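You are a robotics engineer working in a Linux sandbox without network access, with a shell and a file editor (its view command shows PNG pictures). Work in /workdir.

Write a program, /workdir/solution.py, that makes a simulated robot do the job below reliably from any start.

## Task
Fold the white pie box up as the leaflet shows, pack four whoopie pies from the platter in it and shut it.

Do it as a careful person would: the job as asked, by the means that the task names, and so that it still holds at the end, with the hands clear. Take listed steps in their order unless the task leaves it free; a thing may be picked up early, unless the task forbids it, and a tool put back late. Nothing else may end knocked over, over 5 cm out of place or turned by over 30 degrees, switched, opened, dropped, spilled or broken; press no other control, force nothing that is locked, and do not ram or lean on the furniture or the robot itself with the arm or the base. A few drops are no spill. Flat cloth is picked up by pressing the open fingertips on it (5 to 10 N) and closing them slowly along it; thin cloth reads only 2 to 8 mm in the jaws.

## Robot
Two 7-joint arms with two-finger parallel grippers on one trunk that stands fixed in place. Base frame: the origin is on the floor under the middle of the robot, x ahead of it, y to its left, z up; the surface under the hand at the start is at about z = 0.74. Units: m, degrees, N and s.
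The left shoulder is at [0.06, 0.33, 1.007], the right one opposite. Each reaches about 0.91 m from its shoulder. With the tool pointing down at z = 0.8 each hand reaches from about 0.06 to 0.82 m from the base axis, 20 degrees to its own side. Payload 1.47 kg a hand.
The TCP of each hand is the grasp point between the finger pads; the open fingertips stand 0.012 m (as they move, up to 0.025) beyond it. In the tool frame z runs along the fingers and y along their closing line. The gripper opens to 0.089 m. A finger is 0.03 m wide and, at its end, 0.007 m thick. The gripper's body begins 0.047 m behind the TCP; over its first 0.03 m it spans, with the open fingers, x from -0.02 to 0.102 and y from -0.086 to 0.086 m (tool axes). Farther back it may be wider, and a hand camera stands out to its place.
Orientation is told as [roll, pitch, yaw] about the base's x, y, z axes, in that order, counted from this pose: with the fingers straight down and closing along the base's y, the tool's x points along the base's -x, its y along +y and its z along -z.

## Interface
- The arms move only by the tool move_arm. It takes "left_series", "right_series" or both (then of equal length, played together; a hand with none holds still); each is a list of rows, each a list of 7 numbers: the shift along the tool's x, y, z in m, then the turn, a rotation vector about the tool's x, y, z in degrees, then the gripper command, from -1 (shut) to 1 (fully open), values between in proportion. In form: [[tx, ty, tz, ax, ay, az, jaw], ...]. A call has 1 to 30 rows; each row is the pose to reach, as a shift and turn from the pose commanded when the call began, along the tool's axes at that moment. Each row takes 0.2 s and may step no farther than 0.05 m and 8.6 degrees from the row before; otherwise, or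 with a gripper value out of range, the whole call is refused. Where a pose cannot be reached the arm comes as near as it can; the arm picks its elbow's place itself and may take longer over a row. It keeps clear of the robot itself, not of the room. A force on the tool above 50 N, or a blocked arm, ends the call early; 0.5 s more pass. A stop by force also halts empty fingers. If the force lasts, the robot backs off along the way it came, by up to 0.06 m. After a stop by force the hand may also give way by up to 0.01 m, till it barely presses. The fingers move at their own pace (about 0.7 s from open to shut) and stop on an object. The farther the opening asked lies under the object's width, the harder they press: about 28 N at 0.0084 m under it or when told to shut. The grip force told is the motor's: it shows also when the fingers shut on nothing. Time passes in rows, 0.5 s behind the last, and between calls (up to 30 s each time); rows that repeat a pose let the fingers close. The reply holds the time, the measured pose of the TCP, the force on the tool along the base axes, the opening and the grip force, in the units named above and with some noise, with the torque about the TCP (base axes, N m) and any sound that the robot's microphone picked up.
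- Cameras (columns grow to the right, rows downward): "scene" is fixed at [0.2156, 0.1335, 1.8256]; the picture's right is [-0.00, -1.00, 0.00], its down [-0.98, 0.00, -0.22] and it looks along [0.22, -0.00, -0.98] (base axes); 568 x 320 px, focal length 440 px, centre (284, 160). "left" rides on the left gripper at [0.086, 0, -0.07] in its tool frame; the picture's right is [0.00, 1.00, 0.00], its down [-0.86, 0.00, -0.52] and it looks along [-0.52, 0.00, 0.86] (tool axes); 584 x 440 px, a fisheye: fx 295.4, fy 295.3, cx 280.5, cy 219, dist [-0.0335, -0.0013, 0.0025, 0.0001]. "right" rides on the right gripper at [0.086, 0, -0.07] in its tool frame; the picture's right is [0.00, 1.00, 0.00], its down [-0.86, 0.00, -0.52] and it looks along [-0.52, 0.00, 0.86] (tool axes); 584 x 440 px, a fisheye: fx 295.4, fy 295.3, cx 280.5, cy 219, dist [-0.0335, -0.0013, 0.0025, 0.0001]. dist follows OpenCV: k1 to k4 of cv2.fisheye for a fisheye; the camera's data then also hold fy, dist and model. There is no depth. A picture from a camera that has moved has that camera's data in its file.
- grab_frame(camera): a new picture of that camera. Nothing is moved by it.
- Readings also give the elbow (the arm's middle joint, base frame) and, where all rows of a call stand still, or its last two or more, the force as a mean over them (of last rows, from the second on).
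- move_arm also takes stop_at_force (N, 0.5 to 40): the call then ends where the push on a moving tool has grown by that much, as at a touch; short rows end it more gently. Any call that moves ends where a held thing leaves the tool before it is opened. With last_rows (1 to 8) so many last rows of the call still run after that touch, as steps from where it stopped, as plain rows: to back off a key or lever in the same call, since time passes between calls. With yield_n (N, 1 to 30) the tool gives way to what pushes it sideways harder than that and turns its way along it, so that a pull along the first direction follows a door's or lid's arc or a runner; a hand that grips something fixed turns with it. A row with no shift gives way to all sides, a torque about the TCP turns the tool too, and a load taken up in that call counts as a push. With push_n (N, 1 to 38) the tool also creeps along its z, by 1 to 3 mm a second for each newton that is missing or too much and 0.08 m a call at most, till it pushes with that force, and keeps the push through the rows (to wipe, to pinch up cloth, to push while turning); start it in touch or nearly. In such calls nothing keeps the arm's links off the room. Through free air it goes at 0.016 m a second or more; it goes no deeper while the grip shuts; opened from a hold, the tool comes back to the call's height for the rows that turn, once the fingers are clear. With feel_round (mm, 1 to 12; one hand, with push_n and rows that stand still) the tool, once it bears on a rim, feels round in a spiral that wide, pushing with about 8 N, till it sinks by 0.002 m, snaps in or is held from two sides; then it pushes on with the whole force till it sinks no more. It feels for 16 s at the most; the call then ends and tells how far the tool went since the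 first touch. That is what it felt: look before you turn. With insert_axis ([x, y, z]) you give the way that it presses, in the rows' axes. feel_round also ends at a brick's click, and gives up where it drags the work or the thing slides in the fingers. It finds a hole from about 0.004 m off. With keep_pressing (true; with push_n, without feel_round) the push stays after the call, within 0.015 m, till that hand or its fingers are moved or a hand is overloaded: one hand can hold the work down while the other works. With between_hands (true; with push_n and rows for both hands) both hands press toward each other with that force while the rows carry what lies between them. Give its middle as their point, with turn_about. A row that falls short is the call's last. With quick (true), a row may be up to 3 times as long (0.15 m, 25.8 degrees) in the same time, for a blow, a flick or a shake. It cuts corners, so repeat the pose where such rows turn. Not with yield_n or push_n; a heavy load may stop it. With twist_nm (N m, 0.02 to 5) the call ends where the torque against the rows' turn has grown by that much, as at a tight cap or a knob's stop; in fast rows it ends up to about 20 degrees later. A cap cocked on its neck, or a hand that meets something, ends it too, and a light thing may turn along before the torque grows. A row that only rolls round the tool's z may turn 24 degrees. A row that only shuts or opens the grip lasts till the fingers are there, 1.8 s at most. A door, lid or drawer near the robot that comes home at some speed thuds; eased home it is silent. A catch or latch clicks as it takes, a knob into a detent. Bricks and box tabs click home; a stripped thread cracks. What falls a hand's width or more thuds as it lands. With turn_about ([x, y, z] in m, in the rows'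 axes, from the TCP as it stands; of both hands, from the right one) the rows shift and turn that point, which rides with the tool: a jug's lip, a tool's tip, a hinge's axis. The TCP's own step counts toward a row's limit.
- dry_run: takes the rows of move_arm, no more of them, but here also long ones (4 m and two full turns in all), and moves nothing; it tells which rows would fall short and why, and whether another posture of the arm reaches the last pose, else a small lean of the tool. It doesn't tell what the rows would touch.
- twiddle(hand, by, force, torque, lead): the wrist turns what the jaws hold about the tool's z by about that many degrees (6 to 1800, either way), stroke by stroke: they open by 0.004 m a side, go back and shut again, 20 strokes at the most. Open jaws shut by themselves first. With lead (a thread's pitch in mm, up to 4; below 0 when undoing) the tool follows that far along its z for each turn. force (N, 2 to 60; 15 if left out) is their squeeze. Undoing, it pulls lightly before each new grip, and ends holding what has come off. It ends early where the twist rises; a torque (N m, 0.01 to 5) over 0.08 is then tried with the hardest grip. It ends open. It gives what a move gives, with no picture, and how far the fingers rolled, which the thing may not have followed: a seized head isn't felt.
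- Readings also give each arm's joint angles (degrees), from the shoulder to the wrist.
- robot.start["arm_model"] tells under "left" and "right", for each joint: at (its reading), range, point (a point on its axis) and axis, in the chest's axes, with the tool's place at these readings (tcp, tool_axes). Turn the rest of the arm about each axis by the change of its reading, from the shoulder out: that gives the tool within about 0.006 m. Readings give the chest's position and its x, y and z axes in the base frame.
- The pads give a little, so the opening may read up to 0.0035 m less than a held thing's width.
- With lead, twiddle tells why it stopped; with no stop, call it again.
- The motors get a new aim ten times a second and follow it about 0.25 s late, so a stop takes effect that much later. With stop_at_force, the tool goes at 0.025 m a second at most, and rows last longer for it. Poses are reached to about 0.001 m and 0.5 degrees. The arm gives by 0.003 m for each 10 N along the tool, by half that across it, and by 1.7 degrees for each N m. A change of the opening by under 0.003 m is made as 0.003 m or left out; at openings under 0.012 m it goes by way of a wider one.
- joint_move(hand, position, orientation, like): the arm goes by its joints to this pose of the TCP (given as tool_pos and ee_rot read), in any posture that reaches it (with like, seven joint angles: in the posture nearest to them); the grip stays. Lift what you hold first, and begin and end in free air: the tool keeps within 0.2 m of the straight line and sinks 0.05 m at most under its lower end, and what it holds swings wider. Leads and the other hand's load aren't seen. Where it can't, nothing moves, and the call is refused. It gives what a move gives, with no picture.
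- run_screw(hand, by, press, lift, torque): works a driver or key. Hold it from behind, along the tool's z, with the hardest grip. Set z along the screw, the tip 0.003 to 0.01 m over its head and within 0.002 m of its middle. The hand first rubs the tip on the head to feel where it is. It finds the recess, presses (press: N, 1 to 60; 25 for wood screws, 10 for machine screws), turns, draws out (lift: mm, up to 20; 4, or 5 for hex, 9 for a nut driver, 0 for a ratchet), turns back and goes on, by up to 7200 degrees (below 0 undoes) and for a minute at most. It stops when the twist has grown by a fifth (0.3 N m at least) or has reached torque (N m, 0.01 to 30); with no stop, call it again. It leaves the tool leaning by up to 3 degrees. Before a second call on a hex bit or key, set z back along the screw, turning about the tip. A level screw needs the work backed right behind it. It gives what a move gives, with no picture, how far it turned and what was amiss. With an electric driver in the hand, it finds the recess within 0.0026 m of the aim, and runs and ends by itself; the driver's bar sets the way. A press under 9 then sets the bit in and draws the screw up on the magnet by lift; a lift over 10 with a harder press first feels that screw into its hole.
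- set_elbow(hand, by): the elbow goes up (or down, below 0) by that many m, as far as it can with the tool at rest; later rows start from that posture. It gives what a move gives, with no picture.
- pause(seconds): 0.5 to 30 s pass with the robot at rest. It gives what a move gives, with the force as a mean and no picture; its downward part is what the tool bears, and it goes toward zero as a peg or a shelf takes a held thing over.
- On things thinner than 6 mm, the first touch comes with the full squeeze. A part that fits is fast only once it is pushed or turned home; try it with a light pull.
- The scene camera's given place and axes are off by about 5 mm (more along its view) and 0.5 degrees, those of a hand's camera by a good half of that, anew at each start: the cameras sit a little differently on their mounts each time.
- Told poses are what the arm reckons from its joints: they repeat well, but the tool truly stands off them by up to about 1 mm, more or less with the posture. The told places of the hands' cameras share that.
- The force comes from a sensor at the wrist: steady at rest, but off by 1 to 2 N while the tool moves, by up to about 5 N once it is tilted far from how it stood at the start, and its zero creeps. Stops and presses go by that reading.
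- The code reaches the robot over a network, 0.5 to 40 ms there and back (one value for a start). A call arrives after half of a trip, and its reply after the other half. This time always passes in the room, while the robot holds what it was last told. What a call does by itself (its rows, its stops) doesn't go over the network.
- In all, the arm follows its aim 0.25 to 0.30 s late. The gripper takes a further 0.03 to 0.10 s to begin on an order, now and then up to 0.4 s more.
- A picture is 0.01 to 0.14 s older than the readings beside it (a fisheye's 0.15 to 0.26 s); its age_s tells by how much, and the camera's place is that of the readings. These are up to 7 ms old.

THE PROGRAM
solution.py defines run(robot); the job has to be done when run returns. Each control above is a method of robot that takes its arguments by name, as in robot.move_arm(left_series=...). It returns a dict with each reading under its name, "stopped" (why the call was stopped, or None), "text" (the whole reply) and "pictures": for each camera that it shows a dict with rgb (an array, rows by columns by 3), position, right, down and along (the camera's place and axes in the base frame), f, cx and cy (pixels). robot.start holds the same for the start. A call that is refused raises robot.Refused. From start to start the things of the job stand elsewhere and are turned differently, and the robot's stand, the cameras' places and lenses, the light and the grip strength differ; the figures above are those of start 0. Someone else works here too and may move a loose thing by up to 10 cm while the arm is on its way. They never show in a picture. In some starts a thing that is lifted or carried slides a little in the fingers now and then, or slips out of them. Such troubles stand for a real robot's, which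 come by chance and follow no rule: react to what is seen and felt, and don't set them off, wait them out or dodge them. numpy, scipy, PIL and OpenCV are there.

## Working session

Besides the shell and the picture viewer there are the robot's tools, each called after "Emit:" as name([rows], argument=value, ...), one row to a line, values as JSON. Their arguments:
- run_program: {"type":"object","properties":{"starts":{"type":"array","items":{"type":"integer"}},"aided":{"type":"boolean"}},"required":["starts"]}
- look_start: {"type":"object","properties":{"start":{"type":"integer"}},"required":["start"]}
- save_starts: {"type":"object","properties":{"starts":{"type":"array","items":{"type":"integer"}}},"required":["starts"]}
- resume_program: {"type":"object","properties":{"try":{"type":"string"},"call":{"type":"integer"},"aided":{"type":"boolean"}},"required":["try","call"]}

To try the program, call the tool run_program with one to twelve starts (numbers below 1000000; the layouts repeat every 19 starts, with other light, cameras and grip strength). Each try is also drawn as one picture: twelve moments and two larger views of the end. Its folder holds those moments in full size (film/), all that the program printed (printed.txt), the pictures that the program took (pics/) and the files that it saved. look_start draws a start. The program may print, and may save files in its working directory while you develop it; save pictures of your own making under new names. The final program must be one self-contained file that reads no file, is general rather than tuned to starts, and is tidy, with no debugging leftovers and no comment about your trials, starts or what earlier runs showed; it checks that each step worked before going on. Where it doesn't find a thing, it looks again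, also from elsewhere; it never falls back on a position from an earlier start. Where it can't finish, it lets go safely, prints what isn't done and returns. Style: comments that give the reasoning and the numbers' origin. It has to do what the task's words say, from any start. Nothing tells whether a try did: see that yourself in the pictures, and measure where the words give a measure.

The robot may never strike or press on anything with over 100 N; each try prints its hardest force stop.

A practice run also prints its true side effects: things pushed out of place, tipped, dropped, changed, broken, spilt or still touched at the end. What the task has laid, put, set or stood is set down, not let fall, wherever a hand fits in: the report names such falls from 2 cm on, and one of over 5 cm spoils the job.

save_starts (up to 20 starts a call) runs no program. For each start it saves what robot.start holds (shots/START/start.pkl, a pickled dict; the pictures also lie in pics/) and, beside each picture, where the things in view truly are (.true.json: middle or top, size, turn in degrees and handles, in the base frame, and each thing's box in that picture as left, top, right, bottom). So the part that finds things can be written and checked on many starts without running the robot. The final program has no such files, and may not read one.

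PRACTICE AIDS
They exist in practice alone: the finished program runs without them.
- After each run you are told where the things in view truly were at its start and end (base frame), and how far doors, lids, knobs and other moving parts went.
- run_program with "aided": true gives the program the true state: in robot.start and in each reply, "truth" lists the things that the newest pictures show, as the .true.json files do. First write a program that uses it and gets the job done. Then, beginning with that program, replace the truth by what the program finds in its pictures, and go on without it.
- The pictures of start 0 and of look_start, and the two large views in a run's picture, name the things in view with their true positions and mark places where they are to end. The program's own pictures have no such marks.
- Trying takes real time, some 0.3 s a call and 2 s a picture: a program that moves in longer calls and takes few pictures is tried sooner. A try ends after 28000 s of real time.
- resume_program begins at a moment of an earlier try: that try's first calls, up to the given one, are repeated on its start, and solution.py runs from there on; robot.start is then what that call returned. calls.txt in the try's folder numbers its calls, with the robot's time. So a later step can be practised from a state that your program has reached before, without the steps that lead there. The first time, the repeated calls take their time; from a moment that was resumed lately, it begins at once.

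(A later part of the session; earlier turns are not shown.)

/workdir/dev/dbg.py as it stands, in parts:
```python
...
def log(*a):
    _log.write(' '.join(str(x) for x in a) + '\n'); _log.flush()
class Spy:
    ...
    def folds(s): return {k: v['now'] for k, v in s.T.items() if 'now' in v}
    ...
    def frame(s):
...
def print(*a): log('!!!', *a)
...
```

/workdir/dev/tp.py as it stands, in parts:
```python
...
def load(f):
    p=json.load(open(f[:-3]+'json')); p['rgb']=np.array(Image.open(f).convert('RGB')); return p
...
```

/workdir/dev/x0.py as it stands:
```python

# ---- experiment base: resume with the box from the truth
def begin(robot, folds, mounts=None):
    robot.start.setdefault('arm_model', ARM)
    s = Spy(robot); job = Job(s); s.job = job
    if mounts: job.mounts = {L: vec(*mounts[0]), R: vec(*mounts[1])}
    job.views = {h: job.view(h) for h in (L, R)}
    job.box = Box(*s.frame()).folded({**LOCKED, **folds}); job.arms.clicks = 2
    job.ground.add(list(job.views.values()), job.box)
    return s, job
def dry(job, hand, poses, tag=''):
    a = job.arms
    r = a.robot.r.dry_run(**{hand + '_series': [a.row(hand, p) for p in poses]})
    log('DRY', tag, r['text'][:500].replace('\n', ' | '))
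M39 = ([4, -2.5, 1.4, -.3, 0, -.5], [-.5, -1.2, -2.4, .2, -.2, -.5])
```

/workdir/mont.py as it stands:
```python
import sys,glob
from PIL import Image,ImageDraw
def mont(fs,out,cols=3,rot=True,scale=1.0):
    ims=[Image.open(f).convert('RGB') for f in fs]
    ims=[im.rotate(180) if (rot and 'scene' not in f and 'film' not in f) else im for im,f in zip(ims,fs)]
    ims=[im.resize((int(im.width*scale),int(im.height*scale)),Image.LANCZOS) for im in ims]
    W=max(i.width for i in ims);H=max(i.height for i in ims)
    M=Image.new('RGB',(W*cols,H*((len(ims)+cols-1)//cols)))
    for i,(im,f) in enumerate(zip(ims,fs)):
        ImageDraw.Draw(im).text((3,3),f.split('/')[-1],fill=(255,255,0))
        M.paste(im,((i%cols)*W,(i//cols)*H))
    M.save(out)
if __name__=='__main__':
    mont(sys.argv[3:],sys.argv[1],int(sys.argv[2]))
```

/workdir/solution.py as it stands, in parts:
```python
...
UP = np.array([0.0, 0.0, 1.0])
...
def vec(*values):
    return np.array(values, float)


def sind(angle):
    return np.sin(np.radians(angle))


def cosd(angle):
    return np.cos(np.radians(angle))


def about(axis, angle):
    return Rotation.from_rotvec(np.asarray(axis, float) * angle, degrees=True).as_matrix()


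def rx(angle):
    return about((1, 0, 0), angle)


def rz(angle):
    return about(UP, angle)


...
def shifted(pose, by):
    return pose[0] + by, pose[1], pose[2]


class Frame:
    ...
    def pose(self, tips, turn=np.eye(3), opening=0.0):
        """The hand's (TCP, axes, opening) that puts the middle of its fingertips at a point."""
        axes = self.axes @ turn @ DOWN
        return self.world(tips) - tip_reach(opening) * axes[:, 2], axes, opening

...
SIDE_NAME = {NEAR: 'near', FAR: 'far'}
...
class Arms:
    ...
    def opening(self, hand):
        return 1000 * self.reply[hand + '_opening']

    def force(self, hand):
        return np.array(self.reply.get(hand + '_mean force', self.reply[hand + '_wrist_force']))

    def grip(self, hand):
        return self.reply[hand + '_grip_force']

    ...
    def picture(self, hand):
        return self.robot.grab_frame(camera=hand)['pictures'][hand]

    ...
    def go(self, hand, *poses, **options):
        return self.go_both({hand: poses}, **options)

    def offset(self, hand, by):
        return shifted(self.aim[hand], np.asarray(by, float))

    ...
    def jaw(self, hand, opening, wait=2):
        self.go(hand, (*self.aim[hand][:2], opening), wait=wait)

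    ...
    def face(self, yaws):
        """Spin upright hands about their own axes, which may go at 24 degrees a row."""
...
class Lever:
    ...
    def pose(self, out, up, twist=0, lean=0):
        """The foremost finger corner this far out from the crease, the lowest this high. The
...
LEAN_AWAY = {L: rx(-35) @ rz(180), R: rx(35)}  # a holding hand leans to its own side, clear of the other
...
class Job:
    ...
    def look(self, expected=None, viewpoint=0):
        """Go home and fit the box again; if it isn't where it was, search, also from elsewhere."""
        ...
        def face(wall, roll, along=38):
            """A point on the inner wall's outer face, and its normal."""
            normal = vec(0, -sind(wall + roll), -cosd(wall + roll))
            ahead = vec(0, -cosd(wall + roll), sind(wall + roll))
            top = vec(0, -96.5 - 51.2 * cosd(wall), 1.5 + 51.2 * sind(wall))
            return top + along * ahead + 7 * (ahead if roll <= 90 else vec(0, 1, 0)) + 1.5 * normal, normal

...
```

```bash
cd /workdir; cut -c1-330 runs/053_start39/log.txt; ls runs/053_start39/pics | grep png
```

```text
     #5 t304 approach:777 | l [ -1.2 398.7  79.4] F[-0.1 -0.5  0.5] w40.3 g0.0 j7 66 e1299 {'wall top': 87.4, 'inner wall': 91.8, 'front wall': 89.4, 'near front ear': 89.6, 'far front ear': 89.6, 'far side': 89.5, 'X': 426.0, 'Y': 130.0, 'Z': 742.0}
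     #6 t305 approach:779 | l [ -0.9 397.7   8.3] F[-0.4 -0.1  0.1] w40.3 g0.1 j7 67 e1284 
     #7 t307 approach:780 | l [  0.2 398.3   0.4] F[-0.3 -0.1  0.4] w40.3 g0.0 j7 67 e1281 
     #8 t309 hold:960<approach:784 | r [-15.3   9.5  90.1] F[ 0.   0.  -0.5] w0.0 g15.5 j7 -174 e1264 {'near side': 89.1, 'near back ear': 84.1, 'far back ear': 83.0}
     #9 t310 hold:962<approach:784 | r [-14.9   9.8  11.4] F[ 0.3  0.2 -0.5] w0.0 g16.1 j7 -176 e1218 
     #10 t312 hold:963<approach:784 | r [-14.5  10.3   5.7] F[-0.1  0.1  0.2] w0.0 g15.6 j7 -171 e1211 
     #11 t313 hold:964<approach:784 | r [-14.4   9.8   4.2] F[ 2.4  2.3 15.5] w0.0 g15.8 j7 -168 e1205 
     #12 t315 play:791 | l [ -1.4 391.1   0.5] F[-0.4  6.4  2.6] w40.3 g0.2 j7 69 e1282 | r [-14.5   9.8   4.1] F[ 1.5 -2.9 16.5] w0.0 g16.5 j7 -162 e1203 
     #13 t318 play:791 | l [ -0.4 390.6   4.4] F[1.3 4.5 0.1] w40.9 g1.0 j7 66 e1276 | r [-14.7   9.7   4.1] F[ 1.1 -3.5 17.1] w0.0 g15.9 j7 -162 e1203 
     #14 t319 play:791 | l [ -0.6 387.9  36.3] F[1.5 4.7 0.1] w40.9 g1.4 j7 66 e1286 | r [-14.7   9.7   4.1] F[ 1.4 -3.2 16.6] w0.0 g16.4 j7 -162 e1203 
     #15 t322 play:791 | l [ -1.2 353.  134.7] F[-0.1  1.5  0. ] w40.3 g0.5 j7 67 e1302 | r [-14.9   9.8   4.1] F[ 2.  -0.1 14.9] w0.0 g16.1 j7 -157 e1201 {'flap': 2.3, 'back wall': 15.7}
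     #16 t324 play:791 | l [ -0.9 260.9 228.1] F[-0.9  1.2  0.7] w40.3 g0.0 j7 76 e1304 | r [-14.9   9.7   4.2] F[ 1.2  0.9 14.8] w0.0 g15.5 j7 -157 e1201 {'back wall': 33.9}
     #17 t326 play:791 | l [ -0.6 113.9 266.2] F[-0.8  0.5  0.2] w40.3 g0.0 j7 94 e1303 | r [-14.9   9.7   4.2] F[ 1.5  0.7 14.9] w0.0 g15.9 j7 -157 e1201 {'near back ear': 87.3, 'back wall': 60.5}
     #18 t329 play:791 | l [ -0.6 114.2 266.3] F[-0.5  0.6  0.1] w40.3 g0.5 j7 94 e1303 | r [-14.9   9.7   4.2] F[ 1.2  0.3 15.2] w0.0 g16.4 j7 -157 e1201 
     #19 t332 play:791 | l [ -1.9 363.5 111.2] F[-0.8 -0.   0.1] w40.3 g0.0 j7 66 e1300 | r [-14.9   9.7   4.2] F[ 0.7 -0.7 17.3] w0.0 g16.1 j7 -157 e1201 {'near back ear': 84.1, 'back wall': 22.5}
   jm 25 right t343 [  47.    8.   -2.  100.    0.   72. -135.] elbow 1.2889 err [-0.2 -0.   0.3]
#28 LOOK q 0.8 [425.9 129.6  -0.1] err [ 0.9  0.6 -0.1] {'back wall': (33, None), 'lid': (0, 14.1)} clicks 2 t344 [(97, -240, 26), (134, -361, 26), (54, -316, 26), (177, -286, 26)] J [  21  -22  -15  132   -6   70 -136] [  47    8   -2  100    0   72 -135]
MARK 28
DRY (-30, -117) every row is in reach
DRY (-30, 117) every row is in reach
DRY (-45, -117) every row is in reach
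DRY (-45, 117) every row is in reach
DRY (-60, -117) every row is in reach
DRY (-60, 117) every row is in reach
END 48 {'wall top': 87.4, 'lid': 14.1, 'front wall': 89.4, 'near front ear': 89.6, 'inner wall': 91.8, 'far back ear': 83.0, 'near back ear': 84.1, 'back wall': 22.4, 'far side': 89.1, 'near side': 89.1}
216_left.png
217_right.png
244_left.png
245_right.png
270_right.png
273_right.png
```

```bash
cd /workdir && python mont.py /tmp/v/a.png 2 runs/053_start39/pics/{244_left,245_right,270_right,273_right}.png
```

```text
(no output)
```

View /tmp/v/a.png

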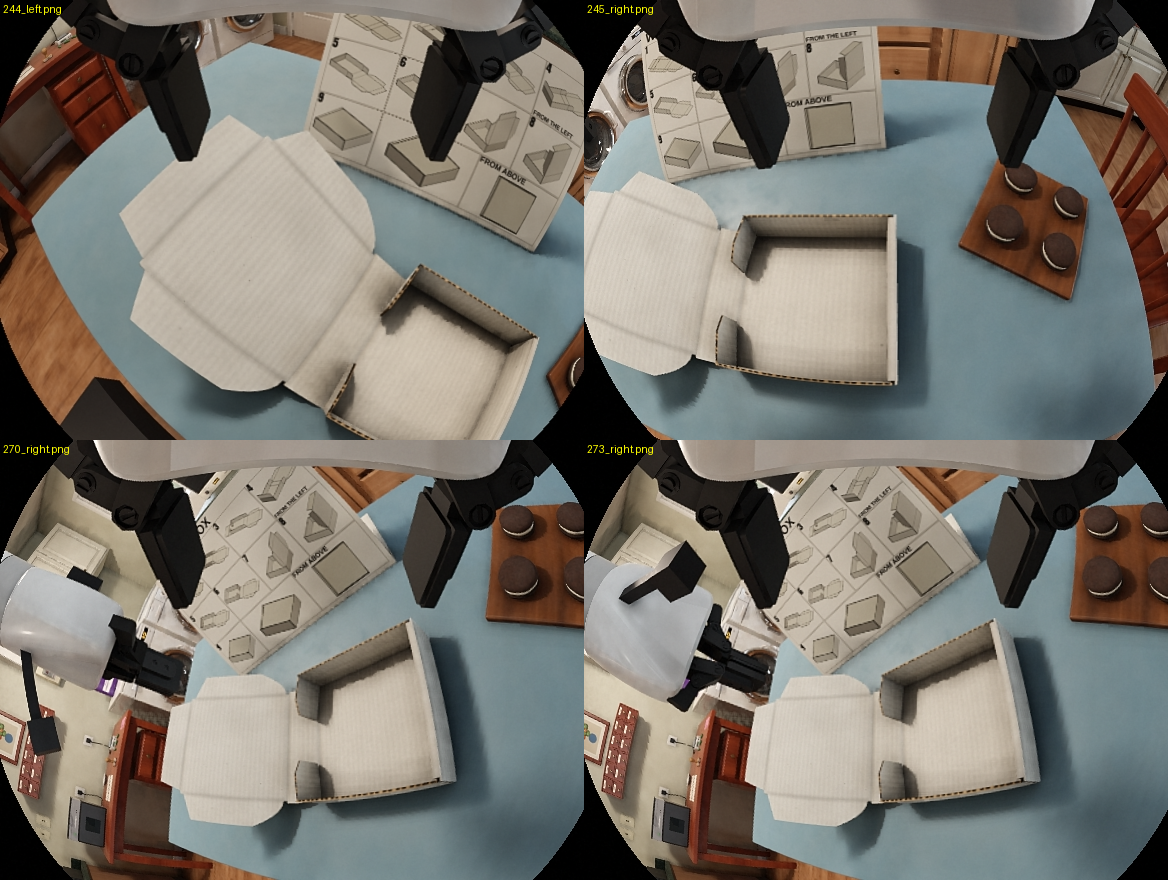

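```bash
cd /workdir && python - <<'E'
import json,numpy as np,cv2
from PIL import Image
outs=[]
for n in (270,273):
    f='runs/053_start39/pics/%d_right.'%n; p=json.load(open(f+'json')); rgb=np.array(Image.open(f+'png').convert('RGB'))
    s,t=np.meshgrid(np.arange(-120,120,1/3),np.arange(200,-20,-1/3))
    P=np.array([425.9,189.6,980])+s[...,None]*np.array([1,0,0])+t[...,None]*np.array([0,0,1])
    ax=np.array([p[k] for k in ('right','down','along')]); X=(P-np.array(p['position'])*1000)@ax.T
    r=np.hypot(X[...,0],X[...,1]); th=np.arctan2(r,X[...,2]); sc=th*np.polyval([*p['dist'][::-1],1],th**2)/r
    im=cv2.remap(rgb,(p['cx']+p['f']*sc*X[...,0]).astype('f4'),(p['cy']+p['f']*sc*X[...,1]).astype('f4'),cv2.INTER_CUBIC)
    im=(255*(im/255)**.6).astype('u1')
    for k in range(0,720,60): im[:,k]=(im[:,k]*.6+np.array([100,0,0])).astype('u1')
    for k in range(0,660,60): im[k]=(im[k]*.6+np.array([100,0,0])).astype('u1')
    outs.append(im); print(p['position'])
Image.fromarray(np.hstack(outs)).save('/tmp/v/a.png')
E
```

```text
[0.3081, -0.0586, 1.058]
[0.3081, -0.0584, 1.0581]
```

View /tmp/v/a.png

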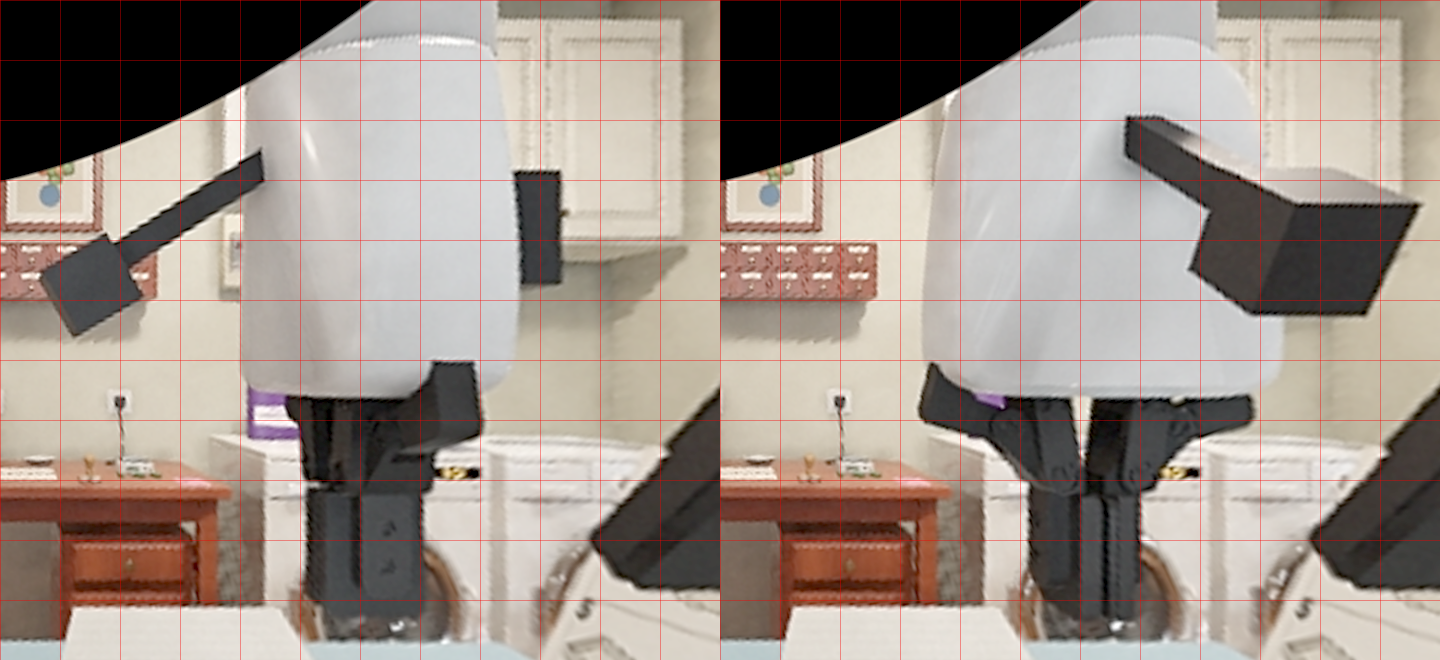

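```bash
cd /workdir && cat > dev/x2.py <<'E'
def wing_pose(box, sign, wall, lid, theta, beta, opening=0, back=0, r=30, along=149):
    A = rx(wall + lid); O = vec(0, 96.5 + 51.2 * cosd(wall), 1.5 + 51.2 * sind(wall))
    W = A @ about((0, -sign, 0), theta)
    T = W @ rz(-sign * beta)
    p = O + A @ vec(sign * 87, along, 0) + W @ vec(sign * r, 0, 0) + T @ vec(0, back, 0)
    return box.pose(p, T @ rx(-90) @ rz(90 + 90 * sign), opening)
def rep(s, job, tag):
    a = job.arms; f = s.folds()
    log('##', tag, {k: f.get(k) for k in ('back wall', 'lid', 'flap', 'near wing', 'far wing')}, 'F', (a.force(L) @ job.box.axes), 'M', np.array(a.reply['left_moment']).round(2).tolist(), 'w %.1f g %.1f' % (a.opening(L), a.grip(L)), np.array(a.reply['left_joint angles']).round(), s.frame())
def run(robot):
    s, job = begin(robot, {'near back ear': 84, 'far back ear': 83, 'back wall': 22.4, 'lid': 14.1}, M39); a = job.arms; box = job.box
    try:
        job.hold(R, (-10, -10), LEAN_AWAY[R], 20)
        for sign, tests in ((-1, ((0, 30, 120, 1), (0, 30, 120, 4), (0, 30, 120, 30), (0, 30, 120, 60))), (1, ((0, 30, 110, 1), (45, 35, 140, 4), (45, 35, 150, 4), (45, 35, 158, 4)))):
            name = SIDE_NAME[sign] + ' wing'
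            a.face({L: 90 + 90 * sign}); th = 0
            for n, (beta, r, top, hold) in enumerate(tests):
                f = s.folds(); wall, lid = f.get('back wall', 22.4), f.get('lid', 14.1); th = f.get(name, th)
                P = lambda t, w=0, b=0: wing_pose(box, sign, wall, lid, t, beta, w, b, r)
                if n == 0: a.go(L, shifted(P(th, 36, 60), 60 * UP), P(th, 36, 50), wait=1)
                a.go(L, P(th, 36), step=20, wait=1); a.go(L, P(th, 14), wait=1); a.go(L, P(th), wait=3); rep(s, job, 'pinched')
                a.go(L, *[P(t) for t in np.arange(th, top - 25, 7)], P(top - 25), wait=1); rep(s, job, top - 25)
                a.go(L, *[P(t) for t in np.arange(top - 20, top + 1, 5)], wait=2); rep(s, job, 'top %d' % top)
                for k in range(int(hold / 5)): a.go(L, P(top), wait=22)
                if hold == 4: a.go(L, P(top), wait=14)
                rep(s, job, 'held %d' % hold); a.picture(R)
                a.go(L, *[P(t) for t in np.arange(top, 0.55 * top, -7)], wait=1); a.jaw(L, 36, wait=6); rep(s, job, 'FREE')
            a.go(L, a.offset(L, -70 * a.aim[L][1][:, 2])); a.go(L, box.pose((0, 330, 300), rz(90), 36)); rep(s, job, 'away')
        job.look({'near wing': 70, 'far wing': 90})
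    except Exception: log(traceback.format_exc())
    log('END', s.n, s.folds())
E
cat src/*.py dev/dbg.py dev/arm.py dev/x0.py dev/x2.py > solution.py; grep -n grab runs/053_start39/calls.txt | tail -5
```

```text
183:183 298.6 s grab_frame
208:208 344.0 s grab_frame
209:209 344.0 s grab_frame
232:232 368.1 s grab_frame
235:235 370.7 s grab_frame
```

Emit:
resume_program(try="053_start39", call=207, aided=true)

```text
start 39: the program ran to its end; ended at 590 s after 108 calls; force stops 0; side effects: none; picture: runs/054_start39/film.png
truly, at the start (base frame, m): white pie box middle [0.485, 0.202, 0.741], turned 11.0 degrees; whoopie pie middle [0.522, -0.111, 0.766], turned -160.0 degrees; white pie box inside top [0.485, 0.204, 0.743], turned 11.0 degrees; whoopie pie middle [0.559, -0.232, 0.766], turned 60.0 degrees; whoopie pie middle [0.479, -0.186, 0.766], turned -90.0 degrees; whoopie pie middle [0.602, -0.157, 0.766], turned 130.0 degrees; platter middle [0.541, -0.172, 0.746], turned 60.0 degrees; white pie box left side middle [0.37, 0.18, 0.741], turned to 0.0 degrees (shut 90.0, open 0.0); white pie box front wall middle [0.507, 0.082, 0.741], turned to -0.0 degrees (shut 90.0, open 0.0); white pie box left front ear middle [0.393, 0.06, 0.741], turned to -0.0 degrees (shut 90.0, open 0.0); white pie box inner wall middle [0.518, 0.026, 0.741], turned to 0.0 degrees (shut 90.0, open 0.0); white pie box wall top middle [0.513, 0.054, 0.741], turned to -0.0 degrees (shut 90.0, open 0.0); white pie box back wall middle [0.462, 0.322, 0.741], turned to -0.0 degrees (shut 90.0, open 0.0); white pie box left back ear middle [0.347, 0.3, 0.741], turned to 0.0 degrees (shut 90.0, open 0.0); white pie box right side middle [0.6, 0.224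, 0.741], turned to 0.0 degrees (shut 90.0, open 0.0); white pie box right front ear middle [0.623, 0.103, 0.741], turned to -0.0 degrees (shut 90.0, open 0.0)
truly, at the end (base frame, m): white pie box middle [0.423, 0.11, 0.741], turned -1.0 degrees; whoopie pie middle [0.522, -0.111, 0.766], turned -160.0 degrees; white pie box inside top [0.423, 0.111, 0.743], turned -1.0 degrees; whoopie pie middle [0.559, -0.232, 0.766], turned 60.0 degrees; whoopie pie middle [0.479, -0.186, 0.766], turned -90.0 degrees; whoopie pie middle [0.602, -0.157, 0.766], turned 130.0 degrees; white pie box lid flap middle [0.427, 0.433, 0.856], turned to -1.3 degrees (shut 90.0, open 0.0); white pie box lid middle [0.426, 0.335, 0.801], turned to 13.3 degrees (shut 90.0, open 0.0); white pie box left lid wing middle [0.332, 0.33, 0.819], turned to 69.9 degrees (shut 90.0, open 0.0); white pie box right lid wing middle [0.525, 0.329, 0.816], turned to 52.4 degrees (shut 90.0, open 0.0); white pie box wall top middle [0.422, 0.016, 0.792], turned to 92.7 degrees (shut 90.0, open 0.0); white pie box inner wall middle [0.422, 0.02, 0.767], turned to 86.5 degrees (shut 90.0, open 0.0); white pie box front wall middle [0.422, 0.013, 0.767], turned to 89.5 degrees (shut 90.0, open 0.0); white pie box left front ear middle [0.359, 0.017, 0.767], turned to 89.6 degrees (shut 90.0, open 0.0); white pie box right side middle [0.515, 0.108, 0.767], turned to 89.5 degrees (shut 90.0, open 0.0); white pie box left side middle [0.331, 0.111, 0.767], turned to 89.5 degrees (shut 90.0, open 0.0)
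truly, parts that move: white pie box left side turns from 90 (shut) to 0 (open) degrees: 0 at the start, 0 to 89.5 on the way, 89.5 at the end; white pie box front wall turns from 90 (shut) to 0 (open) degrees: -0 at the start, -0 to 89.8 on the way, 89.5 at the end; white pie box left front ear turns from 90 (shut) to 0 (open) degrees: -0 at the start, -0 to 89.6 on the way, 89.6 at the end; white pie box inner wall turns from 90 (shut) to 0 (open) degrees: 0 at the start, 0 to 91.8 on the way, 86.5 at the end; white pie box wall top turns from 90 (shut) to 0 (open) degrees: -0 at the start, -0 to 92.7 on the way, 92.7 at the end; white pie box back wall turns from 90 (shut) to 0 (open) degrees: -0 at the start, -0 to 60.6 on the way, 16.1 at the end; white pie box left back ear turns from 90 (shut) to 0 (open) degrees: 0 at the start, 0 to 87.3 on the way, 83.9 at the end; white pie box right side turns from 90 (shut) to 0 (open) degrees: 0 at the start, 0 to 89.5 on the way, 89.5 at the end
```

```bash
cd /workdir; ls; ls src dev; wc -l src/*.py; grep '^##' runs/054_start39/log.txt | head -80; ls runs/054_start39 runs/054_start39/pics
```

```text
__pycache__
dev
last.sh
mont.py
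pics
runs
shots
show.sh
solution.py
src
start0
tools.py
dev:
aided.py
arm.py
dbg.py
e1.py
e2.py
e3.py
ends.py
g1.py
g2.py
g3.py
g4.py
ground42.py
kin.py
lib0.py
lib1.py
r.py
r0.py
reach.py
reach2.py
s1.py
s2.py
solution_052.py
src_052
tp.py
tv.py
x0.py
x1.py
x2.py

src:
a_model.py
b_vision.py
c_ground.py
d_arms.py
e_job.py
  165 src/a_model.py
  277 src/b_vision.py
  114 src/c_ground.py
  188 src/d_arms.py
  670 src/e_job.py
 1414 total
## pinched {'back wall': None, 'lid': None, 'flap': 1.4, 'near wing': -0.1, 'far wing': None} F [-1.   0.6  0.7] M [-0.23, -0.14, 0.17] w 3.5 g 18.8 [  44.  -99.  -90.  141.  -41.   91. -172.] [425.5 118.9  -0.5]
## 95 {'back wall': None, 'lid': 14.4, 'flap': 1.4, 'near wing': 94.5, 'far wing': None} F [-1.7 -0.8  0. ] M [-0.42, -0.24, 0.06] w 3.2 g 19.2 [ 50. -68. -90. 142. -18.  73. -94.] [424.7 117.9   0.1]
## top 120 {'back wall': None, 'lid': 13.3, 'flap': -2.9, 'near wing': 119.5, 'far wing': None} F [-1.5 -0.1 -0. ] M [-0.31, -0.29, 0.08] w 3.2 g 18.9 [ 53. -60. -91. 140. -11.  70. -76.] [424.7 117.1   0.1]
## held 1 {'back wall': None, 'lid': 13.3, 'flap': -2.9, 'near wing': 119.5, 'far wing': None} F [-1.5 -0.1 -0. ] M [-0.31, -0.29, 0.08] w 3.2 g 18.9 [ 53. -60. -91. 140. -11.  70. -76.] [424.7 117.1   0.1]
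## FREE {'back wall': None, 'lid': None, 'flap': -1.4, 'near wing': 61.4, 'far wing': None} F [-1.1  1.5  0.4] M [-0.11, -0.11, 0.14] w 36.0 g 0.0 [  47.  -76.  -89.  143.  -25.   77. -112.] [424.6 116.6  -0.3]
## pinched {'back wall': None, 'lid': None, 'flap': -1.4, 'near wing': 61.7, 'far wing': None} F [-1.   2.1  1. ] M [-0.14, -0.12, 0.08] w 3.2 g 18.7 [  46.  -79.  -88.  143.  -27.   78. -119.] [425.4 113.6  -0.9]
## 95 {'back wall': None, 'lid': 12.5, 'flap': -1.4, 'near wing': 94.4, 'far wing': None} F [-1.3  0.5 -0.1] M [-0.22, -0.17, 0.08] w 3.2 g 19.2 [ 49. -68. -88. 142. -18.  73. -93.] [424.3 112.9  -0.1]
## top 120 {'back wall': None, 'lid': 10.3, 'flap': -1.4, 'near wing': 118.9, 'far wing': None} F [-0.8 -0.2 -0.6] M [-0.21, -0.24, 0.08] w 3.2 g 19.6 [ 52. -60. -90. 141. -12.  70. -74.] [422.8 113.4   0.5]
## held 4 {'back wall': None, 'lid': 10.3, 'flap': -1.4, 'near wing': 119.0, 'far wing': None} F [-1.   0.  -0.6] M [-0.18, -0.23, 0.05] w 3.2 g 19.3 [ 52. -60. -90. 141. -12.  70. -74.] [422.8 113.4   0.5]
## FREE {'back wall': None, 'lid': None, 'flap': -1.4, 'near wing': 68.4, 'far wing': None} F [-1.1  1.8  0.4] M [-0.1, -0.12, 0.11] w 36.0 g 0.1 [  47.  -76.  -88.  143.  -25.   76. -111.] [424.7 112.4  -1. ]
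## pinched {'back wall': None, 'lid': None, 'flap': -1.4, 'near wing': 68.8, 'far wing': None} F [-0.9  2.4  0.8] M [-0.09, -0.11, 0.14] w 3.2 g 19.3 [  46.  -77.  -88.  143.  -26.   77. -113.] [424.7 112.4  -1. ]
## 95 {'back wall': None, 'lid': None, 'flap': -1.4, 'near wing': 94.3, 'far wing': None} F [-1.   0.3  0. ] M [-0.22, -0.17, 0.08] w 3.2 g 18.7 [ 49. -68. -88. 142. -19.  73. -92.] [423.8 112.4  -0.2]
## top 120 {'back wall': None, 'lid': 10.0, 'flap': -1.4, 'near wing': 118.7, 'far wing': None} F [-0.9 -0.1  0.5] M [-0.18, -0.24, 0.09] w 3.2 g 18.9 [ 52. -60. -90. 141. -12.  70. -74.] [422.7 112.9   0.7]
## held 30 {'back wall': None, 'lid': 10.0, 'flap': -1.4, 'near wing': 118.7, 'far wing': None} F [-1.   0.3  0.4] M [-0.17, -0.22, 0.07] w 3.2 g 18.8 [ 52. -60. -90. 141. -12.  70. -74.] [422.7 112.9   0.7]
## FREE {'back wall': None, 'lid': None, 'flap': -1.4, 'near wing': 69.9, 'far wing': None} F [-1.2  2.1  0.4] M [-0.08, -0.1, 0.11] w 36.0 g 0.0 [  47.  -76.  -88.  143.  -25.   76. -111.] [424.7 111.6  -1. ]
## pinched {'back wall': None, 'lid': None, 'flap': -1.4, 'near wing': 70.3, 'far wing': None} F [-1.3  2.8  1. ] M [-0.17, -0.11, 0.14] w 2.8 g 19.5 [  47.  -76.  -88.  143.  -25.   77. -112.] [424.7 111.6  -1. ]
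## 95 {'back wall': None, 'lid': None, 'flap': -1.4, 'near wing': 93.9, 'far wing': None} F [-0.9  0.3 -0.4] M [-0.22, -0.19, 0.09] w 3.2 g 19.2 [ 49. -68. -88. 142. -19.  73. -92.] [423.7 111.9   0.1]
## top 120 {'back wall': None, 'lid': 10.2, 'flap': -1.4, 'near wing': 118.1, 'far wing': None} F [-0.6  0.4  0.4] M [-0.21, -0.24, 0.1] w 3.2 g 18.4 [ 52. -60. -90. 141. -12.  70. -74.] [422.7 112.1   0.7]
## held 60 {'back wall': None, 'lid': 10.2, 'flap': -1.4, 'near wing': 118.1, 'far wing': None} F [-1.1  0.4  0.3] M [-0.13, -0.25, 0.07] w 3.2 g 19.2 [ 52. -60. -90. 141. -12.  70. -74.] [422.7 112.1   0.7]
## FREE {'back wall': None, 'lid': None, 'flap': -1.4, 'near wing': 69.9, 'far wing': None} F [-1.1  1.9  0.1] M [-0.11, -0.11, 0.13] w 36.0 g 0.0 [  47.  -76.  -87.  143.  -25.   76. -111.] [424.7 111.4  -1. ]
## away {'back wall': 19.0, 'lid': None, 'flap': -1.4, 'near wing': None, 'far wing': None} F [-0.3  0.  -0.3] M [0.0, -0.05, 0.0] w 36.0 g 0.1 [ 53. -37. -54. 117. -29.  87. -82.] [424.6 111.2  -0.8]
## pinched {'back wall': None, 'lid': None, 'flap': -1.4, 'near wing': None, 'far wing': -0.2} F [0.1 3.3 1.1] M [-0.12, -0.15, 0.15] w 3.2 g 18.4 [  5.  45. -47.  98.  67. 106. -63.] [424.4 110.6  -0.9]
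## 85 {'back wall': None, 'lid': None, 'flap': -1.3, 'near wing': None, 'far wing': 74.1} F [1.1 4.3 2.2] M [-0.11, -0.04, 0.27] w 4.9 g 20.2 [   4.   34.  -42.  106.   60.  100. -146.] [422.5 109.9  -0.1]
## top 110 {'back wall': None, 'lid': None, 'flap': -1.3, 'near wing': None, 'far wing': 102.9} F [-0.1  4.3  2.3] M [-0.11, -0.02, 0.24] w 3.8 g 19.3 [   3.   31.  -41.  109.   59.   98. -172.] [422.5 109.9  -0.1]
## held 1 {'back wall': None, 'lid': None, 'flap': -1.3, 'near wing': None, 'far wing': 102.9} F [-0.1  4.3  2.3] M [-0.11, -0.02, 0.24] w 3.8 g 19.3 [   3.   31.  -41.  109.   59.   98. -172.] [422.5 109.9  -0.1]
## FREE {'back wall': None, 'lid': None, 'flap': -1.3, 'near wing': None, 'far wing': 52.4} F [-1.1  1.9  0.5] M [-0.08, -0.1, 0.15] w 36.0 g 0.1 [   4.   37.  -44.  103.   62.  102. -122.] [423.3 109.9  -0.7]
## pinched {'back wall': 16.1, 'lid': None, 'flap': None, 'near wing': None, 'far wing': 52.4} F [-1.2  0.7 -0.1] M [-0.11, -0.16, 0.09] w 0.0 g 17.6 [ 26.  42. -52.  85.  33.  99. -95.] [423.2 109.8  -0.6]
## 115 {'back wall': None, 'lid': 14.1, 'flap': -1.3, 'near wing': None, 'far wing': 52.4} F [-0.1  0.4  0.1] M [-0.05, -0.01, -0.02] w 0.0 g 18.1 [  49.  -20.  -60.  146.   -7.   29. -113.] [423.3 109.9  -0.7]
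## top 140 {'back wall': None, 'lid': 14.1, 'flap': -1.3, 'near wing': None, 'far wing': 52.4} F [0.5 0.7 0.1] M [-0.06, 0.07, -0.06] w 0.0 g 17.8 [  49.  -35.  -73.  160.  -16.    8. -136.] [423.3 109.9  -0.7]
## held 4 {'back wall': None, 'lid': 14.1, 'flap': -1.3, 'near wing': None, 'far wing': 52.4} F [0.6 0.5 0.1] M [-0.08, 0.04, -0.06] w 0.0 g 17.6 [  49.  -35.  -73.  160.  -16.    8. -136.] [423.3 109.9  -0.7]
## FREE {'back wall': None, 'lid': None, 'flap': -1.3, 'near wing': None, 'far wing': 52.4} F [-0.5  0.4 -0.1] M [-0.06, -0.09, 0.01] w 36.0 g 0.1 [  54.   16.  -67.  119.   24.   64. -112.] [423.3 109.9  -0.7]
## pinched {'back wall': 16.1, 'lid': None, 'flap': None, 'near wing': None, 'far wing': 52.4} F [-1.4  0.8 -0.1] M [-0.13, -0.13, 0.09] w 0.0 g 17.8 [ 27.  43. -54.  85.  34. 100. -96.] [423.4 109.8  -0.8]
## 125 {'back wall': None, 'lid': 14.0, 'flap': -1.3, 'near wing': None, 'far wing': 52.4} F [ 0.2  0.3 -0.2] M [-0.06, 0.01, -0.03] w 0.0 g 17.4 [  50.  -29.  -66.  152.  -18.   21. -115.] [423.3 109.9  -0.7]
## top 150 {'back wall': None, 'lid': 14.0, 'flap': -1.3, 'near wing': None, 'far wing': 52.4} F [0.6 0.8 0.1] M [-0.08, 0.06, -0.1] w 0.0 g 17.9 [  52.  -43.  -86.  162.  -30.    3. -141.] [423.3 109.9  -0.7]
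## held 4 {'back wall': None, 'lid': 14.0, 'flap': -1.3, 'near wing': None, 'far wing': 52.4} F [0.6 0.8 0.1] M [-0.07, 0.06, -0.09] w 0.0 g 18.2 [  52.  -43.  -86.  162.  -30.    3. -141.] [423.3 109.9  -0.7]
## FREE {'back wall': None, 'lid': None, 'flap': -1.3, 'near wing': None, 'far wing': 52.4} F [-0.4  0.3 -0.1] M [-0.06, -0.08, 0.0] w 36.0 g 0.1 [  61.   14.  -74.  122.   25.   61. -114.] [423.3 109.9  -0.7]
## pinched {'back wall': 16.1, 'lid': None, 'flap': None, 'near wing': None, 'far wing': 52.4} F [-1.3  0.6 -0.2] M [-0.11, -0.14, 0.09] w 0.0 g 18.5 [ 28.  44. -56.  85.  35. 100. -96.] [423.4 109.8  -0.8]
## 133 {'back wall': None, 'lid': 14.0, 'flap': -1.3, 'near wing': None, 'far wing': 52.4} F [0.  0.4 0.2] M [-0.04, 0.0, -0.03] w 0.0 g 17.8 [  51.  -34.  -72.  156.  -27.   15. -119.] [423.3 109.9  -0.7]
## top 158 {'back wall': None, 'lid': 13.3, 'flap': -1.3, 'near wing': None, 'far wing': 52.4} F [0.5 0.8 0.2] M [-0.09, 0.0, -0.1] w 0.0 g 18.0 [  54.  -52.  -95.  162.  -40.    2. -147.] [423.3 109.9  -0.7]
## held 4 {'back wall': None, 'lid': 13.3, 'flap': -1.3, 'near wing': None, 'far wing': 52.4} F [0.4 0.9 0.2] M [-0.08, 0.04, -0.12] w 0.0 g 18.2 [  54.  -52.  -95.  162.  -40.    2. -147.] [423.3 109.9  -0.7]
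## FREE {'back wall': None, 'lid': None, 'flap': -1.3, 'near wing': None, 'far wing': 52.4} F [-0.6  0.4 -0.1] M [-0.1, -0.11, 0.01] w 36.0 g 0.1 [  99.  -14. -105.  123.   -6.   56.  -92.] [423.3 109.9  -0.7]
## away {'back wall': 16.1, 'lid': None, 'flap': -1.3, 'near wing': None, 'far wing': None} F [-0.3  0.1 -0.1] M [-0.01, -0.05, -0.01] w 36.0 g 0.1 [  98.   30. -132.  118.   23.   84. -130.] [423.4 109.8  -0.8]
runs/054_start39:
calls.txt
film
film.png
log.txt
pics
printed.txt
solution.py
views.pkl

runs/054_start39/pics:
246_left.json
246_left.png
247_right.json
247_right.png
260_right.json
260_right.png
270_right.json
270_right.png
286_right.json
286_right.png
309_right.json
309_right.png
322_right.json
322_right.png
331_right.json
331_right.png
341_right.json
341_right.png
350_right.json
350_right.png
362_left.json
362_left.png
363_right.json
363_right.png
```

```bash
cd /workdir; cat dev/x0.py dev/x1.py dev/x2.py
```

```text
# ---- experiment base: resume with the box from the truth
def begin(robot, folds, mounts=None):
    robot.start.setdefault('arm_model', ARM)
    s = Spy(robot); job = Job(s); s.job = job
    if mounts: job.mounts = {L: vec(*mounts[0]), R: vec(*mounts[1])}
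    job.views = {h: job.view(h) for h in (L, R)}
    job.box = Box(*s.frame()).folded({**LOCKED, **folds}); job.arms.clicks = 2
    job.ground.add(list(job.views.values()), job.box)
    return s, job
def dry(job, hand, poses, tag=''):
    a = job.arms
    r = a.robot.r.dry_run(**{hand + '_series': [a.row(hand, p) for p in poses]})
    log('DRY', tag, r['text'][:500].replace('\n', ' | '))
M39 = ([4, -2.5, 1.4, -.3, 0, -.5], [-.5, -1.2, -2.4, .2, -.2, -.5])
def stroke7(self, top=88):
    length, push = self.length, self.push
    self.play([(length + 4, 0, 0, -2, 5)] + [(length, 0, push * k, -2.5, 5) for k in (0, 0.3, 0.65, 1, 1)])
    self.edge += (self.arms.measured(self.hand)[0] - self.pose(length, 0, 5)[0]) @ self.box.axes @ self.out
    def lift(angle): return self.lift * np.interp(angle, (0, 14, 60, 90), (0, 1, 0.75, 0.65))
    gap = 7; first = np.degrees(gap / length)
    rows = [(length, 0, push, lift(first * k) - 1, 5, 8 * k) for k in (0.1, 0.25, 0.45, 0.65, 0.85, 1)]
    rows += [(length, 0, 0.9 * push, lift(first) - 1, twist, 8) for twist in (3, 1, -1, -3, -5)]
    self.play(rows)
    for part in (np.linspace(first, 8, 8)[1:], np.linspace(8, 30, 10)[1:], np.arange(34, 60, 4), np.arange(62, top + 1, 4)):
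        rows = []
        for angle in part:
            inwards = min(0.9 * push, 1.25 * lift(angle) / sind(angle))
            upwards = max(-1, (lift(angle) - inwards * sind(angle)) / cosd(angle))
            below = np.interp(angle, (25, 88), (gap, 2 * gap))
            rows.append((length * cosd(angle), length * sind(angle) - below, inwards, upwards, -5, 8))
        self.play(rows)
    self.play(rows[-1:] * 15)
    self.play([(length * cosd(angle), length * sind(angle) - 2 * gap, 0, 0, -5, 8) for angle in np.arange(top - 4, 25, -5)])

def run(robot):
    s, job = begin(robot, {'near back ear': 84, 'far back ear': 83}, M39); a = job.arms; box = job.box
    try:
        a.face({L: 270})
        lever = Lever(job, L, 'back wall', (0, 96.5), (0, 1), (1, 0), 276.5, 1.2, 6, rz(-90))
        lever.approach((-15, 10), LEAN_AWAY[R], 20)
        stroke7(lever, 90)
        a.go(L, a.offset(L, box.axes @ (0, 40, 0)), a.offset(L, box.axes @ (0, 40, 80)))
        job.look({'back wall': 29})
        log('MARK', s.n)
        for tilt in (-30, -45, -60):
            for u, p0, p1 in ((-117, 0, 150), (117, 180, 30)):
                w = 90 + tilt; c = vec(0, 96.5, 1.5) + rx(w) @ vec(u, 200, 0)
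                a.face({L: p0}) if tilt == -30 or 1 else 0
                dry(job, L, [box.pose(c + (0, 60, 100), rz(p0)), box.pose(c, rx(tilt) @ rz(p0))] + [box.pose(c, rx(tilt) @ rz(p)) for p in np.linspace(p0, p1, 4)[1:]], (tilt, u))
        # the gripper from the side
        a.face({L: 0, R: -90})
        a.go_both({L: [box.pose((0, 60, 240), rz(0), 3)], R: [box.pose((0, -110, 240), rz(-90), WIDE)]}, wait=3)
        a.face({R: 0}); a.go(R, box.pose((-30, -130, 260), rx(45) @ rz(0), WIDE), wait=3)
        a.picture(R); a.face({L: 90}); a.go(L, a.aim[L], wait=2); a.picture(R)
    except Exception: log(traceback.format_exc())
    log('END', s.n, s.folds())
def wing_pose(box, sign, wall, lid, theta, beta, opening=0, back=0, r=30, along=149):
    A = rx(wall + lid); O = vec(0, 96.5 + 51.2 * cosd(wall), 1.5 + 51.2 * sind(wall))
    W = A @ about((0, -sign, 0), theta)
    T = W @ rz(-sign * beta)
    p = O + A @ vec(sign * 87, along, 0) + W @ vec(sign * r, 0, 0) + T @ vec(0, back, 0)
    return box.pose(p, T @ rx(-90) @ rz(90 + 90 * sign), opening)
def rep(s, job, tag):
    a = job.arms; f = s.folds()
    log('##', tag, {k: f.get(k) for k in ('back wall', 'lid', 'flap', 'near wing', 'far wing')}, 'F', (a.force(L) @ job.box.axes), 'M', np.array(a.reply['left_moment']).round(2).tolist(), 'w %.1f g %.1f' % (a.opening(L), a.grip(L)), np.array(a.reply['left_joint angles']).round(), s.frame())
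def run(robot):
    s, job = begin(robot, {'near back ear': 84, 'far back ear': 83, 'back wall': 22.4, 'lid': 14.1}, M39); a = job.arms; box = job.box
    try:
        job.hold(R, (-10, -10), LEAN_AWAY[R], 20)
        for sign, tests in ((-1, ((0, 30, 120, 1), (0, 30, 120, 4), (0, 30, 120, 30), (0, 30, 120, 60))), (1, ((0, 30, 110, 1), (45, 35, 140, 4), (45, 35, 150, 4), (45, 35, 158, 4)))):
            name = SIDE_NAME[sign] + ' wing'
            a.face({L: 90 + 90 * sign}); th = 0
            for n, (beta, r, top, hold) in enumerate(tests):
                f = s.folds(); wall, lid = f.get('back wall', 22.4), f.get('lid', 14.1); th = f.get(name, th)
                P = lambda t, w=0, b=0: wing_pose(box, sign, wall, lid, t, beta, w, b, r)
                if n == 0: a.go(L, shifted(P(th, 36, 60), 60 * UP), P(th, 36, 50), wait=1)
                a.go(L, P(th, 36), step=20, wait=1); a.go(L, P(th, 14), wait=1); a.go(L, P(th), wait=3); rep(s, job, 'pinched')
                a.go(L, *[P(t) for t in np.arange(th, top - 25, 7)], P(top - 25), wait=1); rep(s, job, top - 25)
                a.go(L, *[P(t) for t in np.arange(top - 20, top + 1, 5)], wait=2); rep(s, job, 'top %d' % top)
                for k in range(int(hold / 5)): a.go(L, P(top), wait=22)
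                if hold == 4: a.go(L, P(top), wait=14)
                rep(s, job, 'held %d' % hold); a.picture(R)
                a.go(L, *[P(t) for t in np.arange(top, 0.55 * top, -7)], wait=1); a.jaw(L, 36, wait=6); rep(s, job, 'FREE')
            a.go(L, a.offset(L, -70 * a.aim[L][1][:, 2])); a.go(L, box.pose((0, 330, 300), rz(90), 36)); rep(s, job, 'away')
        job.look({'near wing': 70, 'far wing': 90})
    except Exception: log(traceback.format_exc())
    log('END', s.n, s.folds())
```

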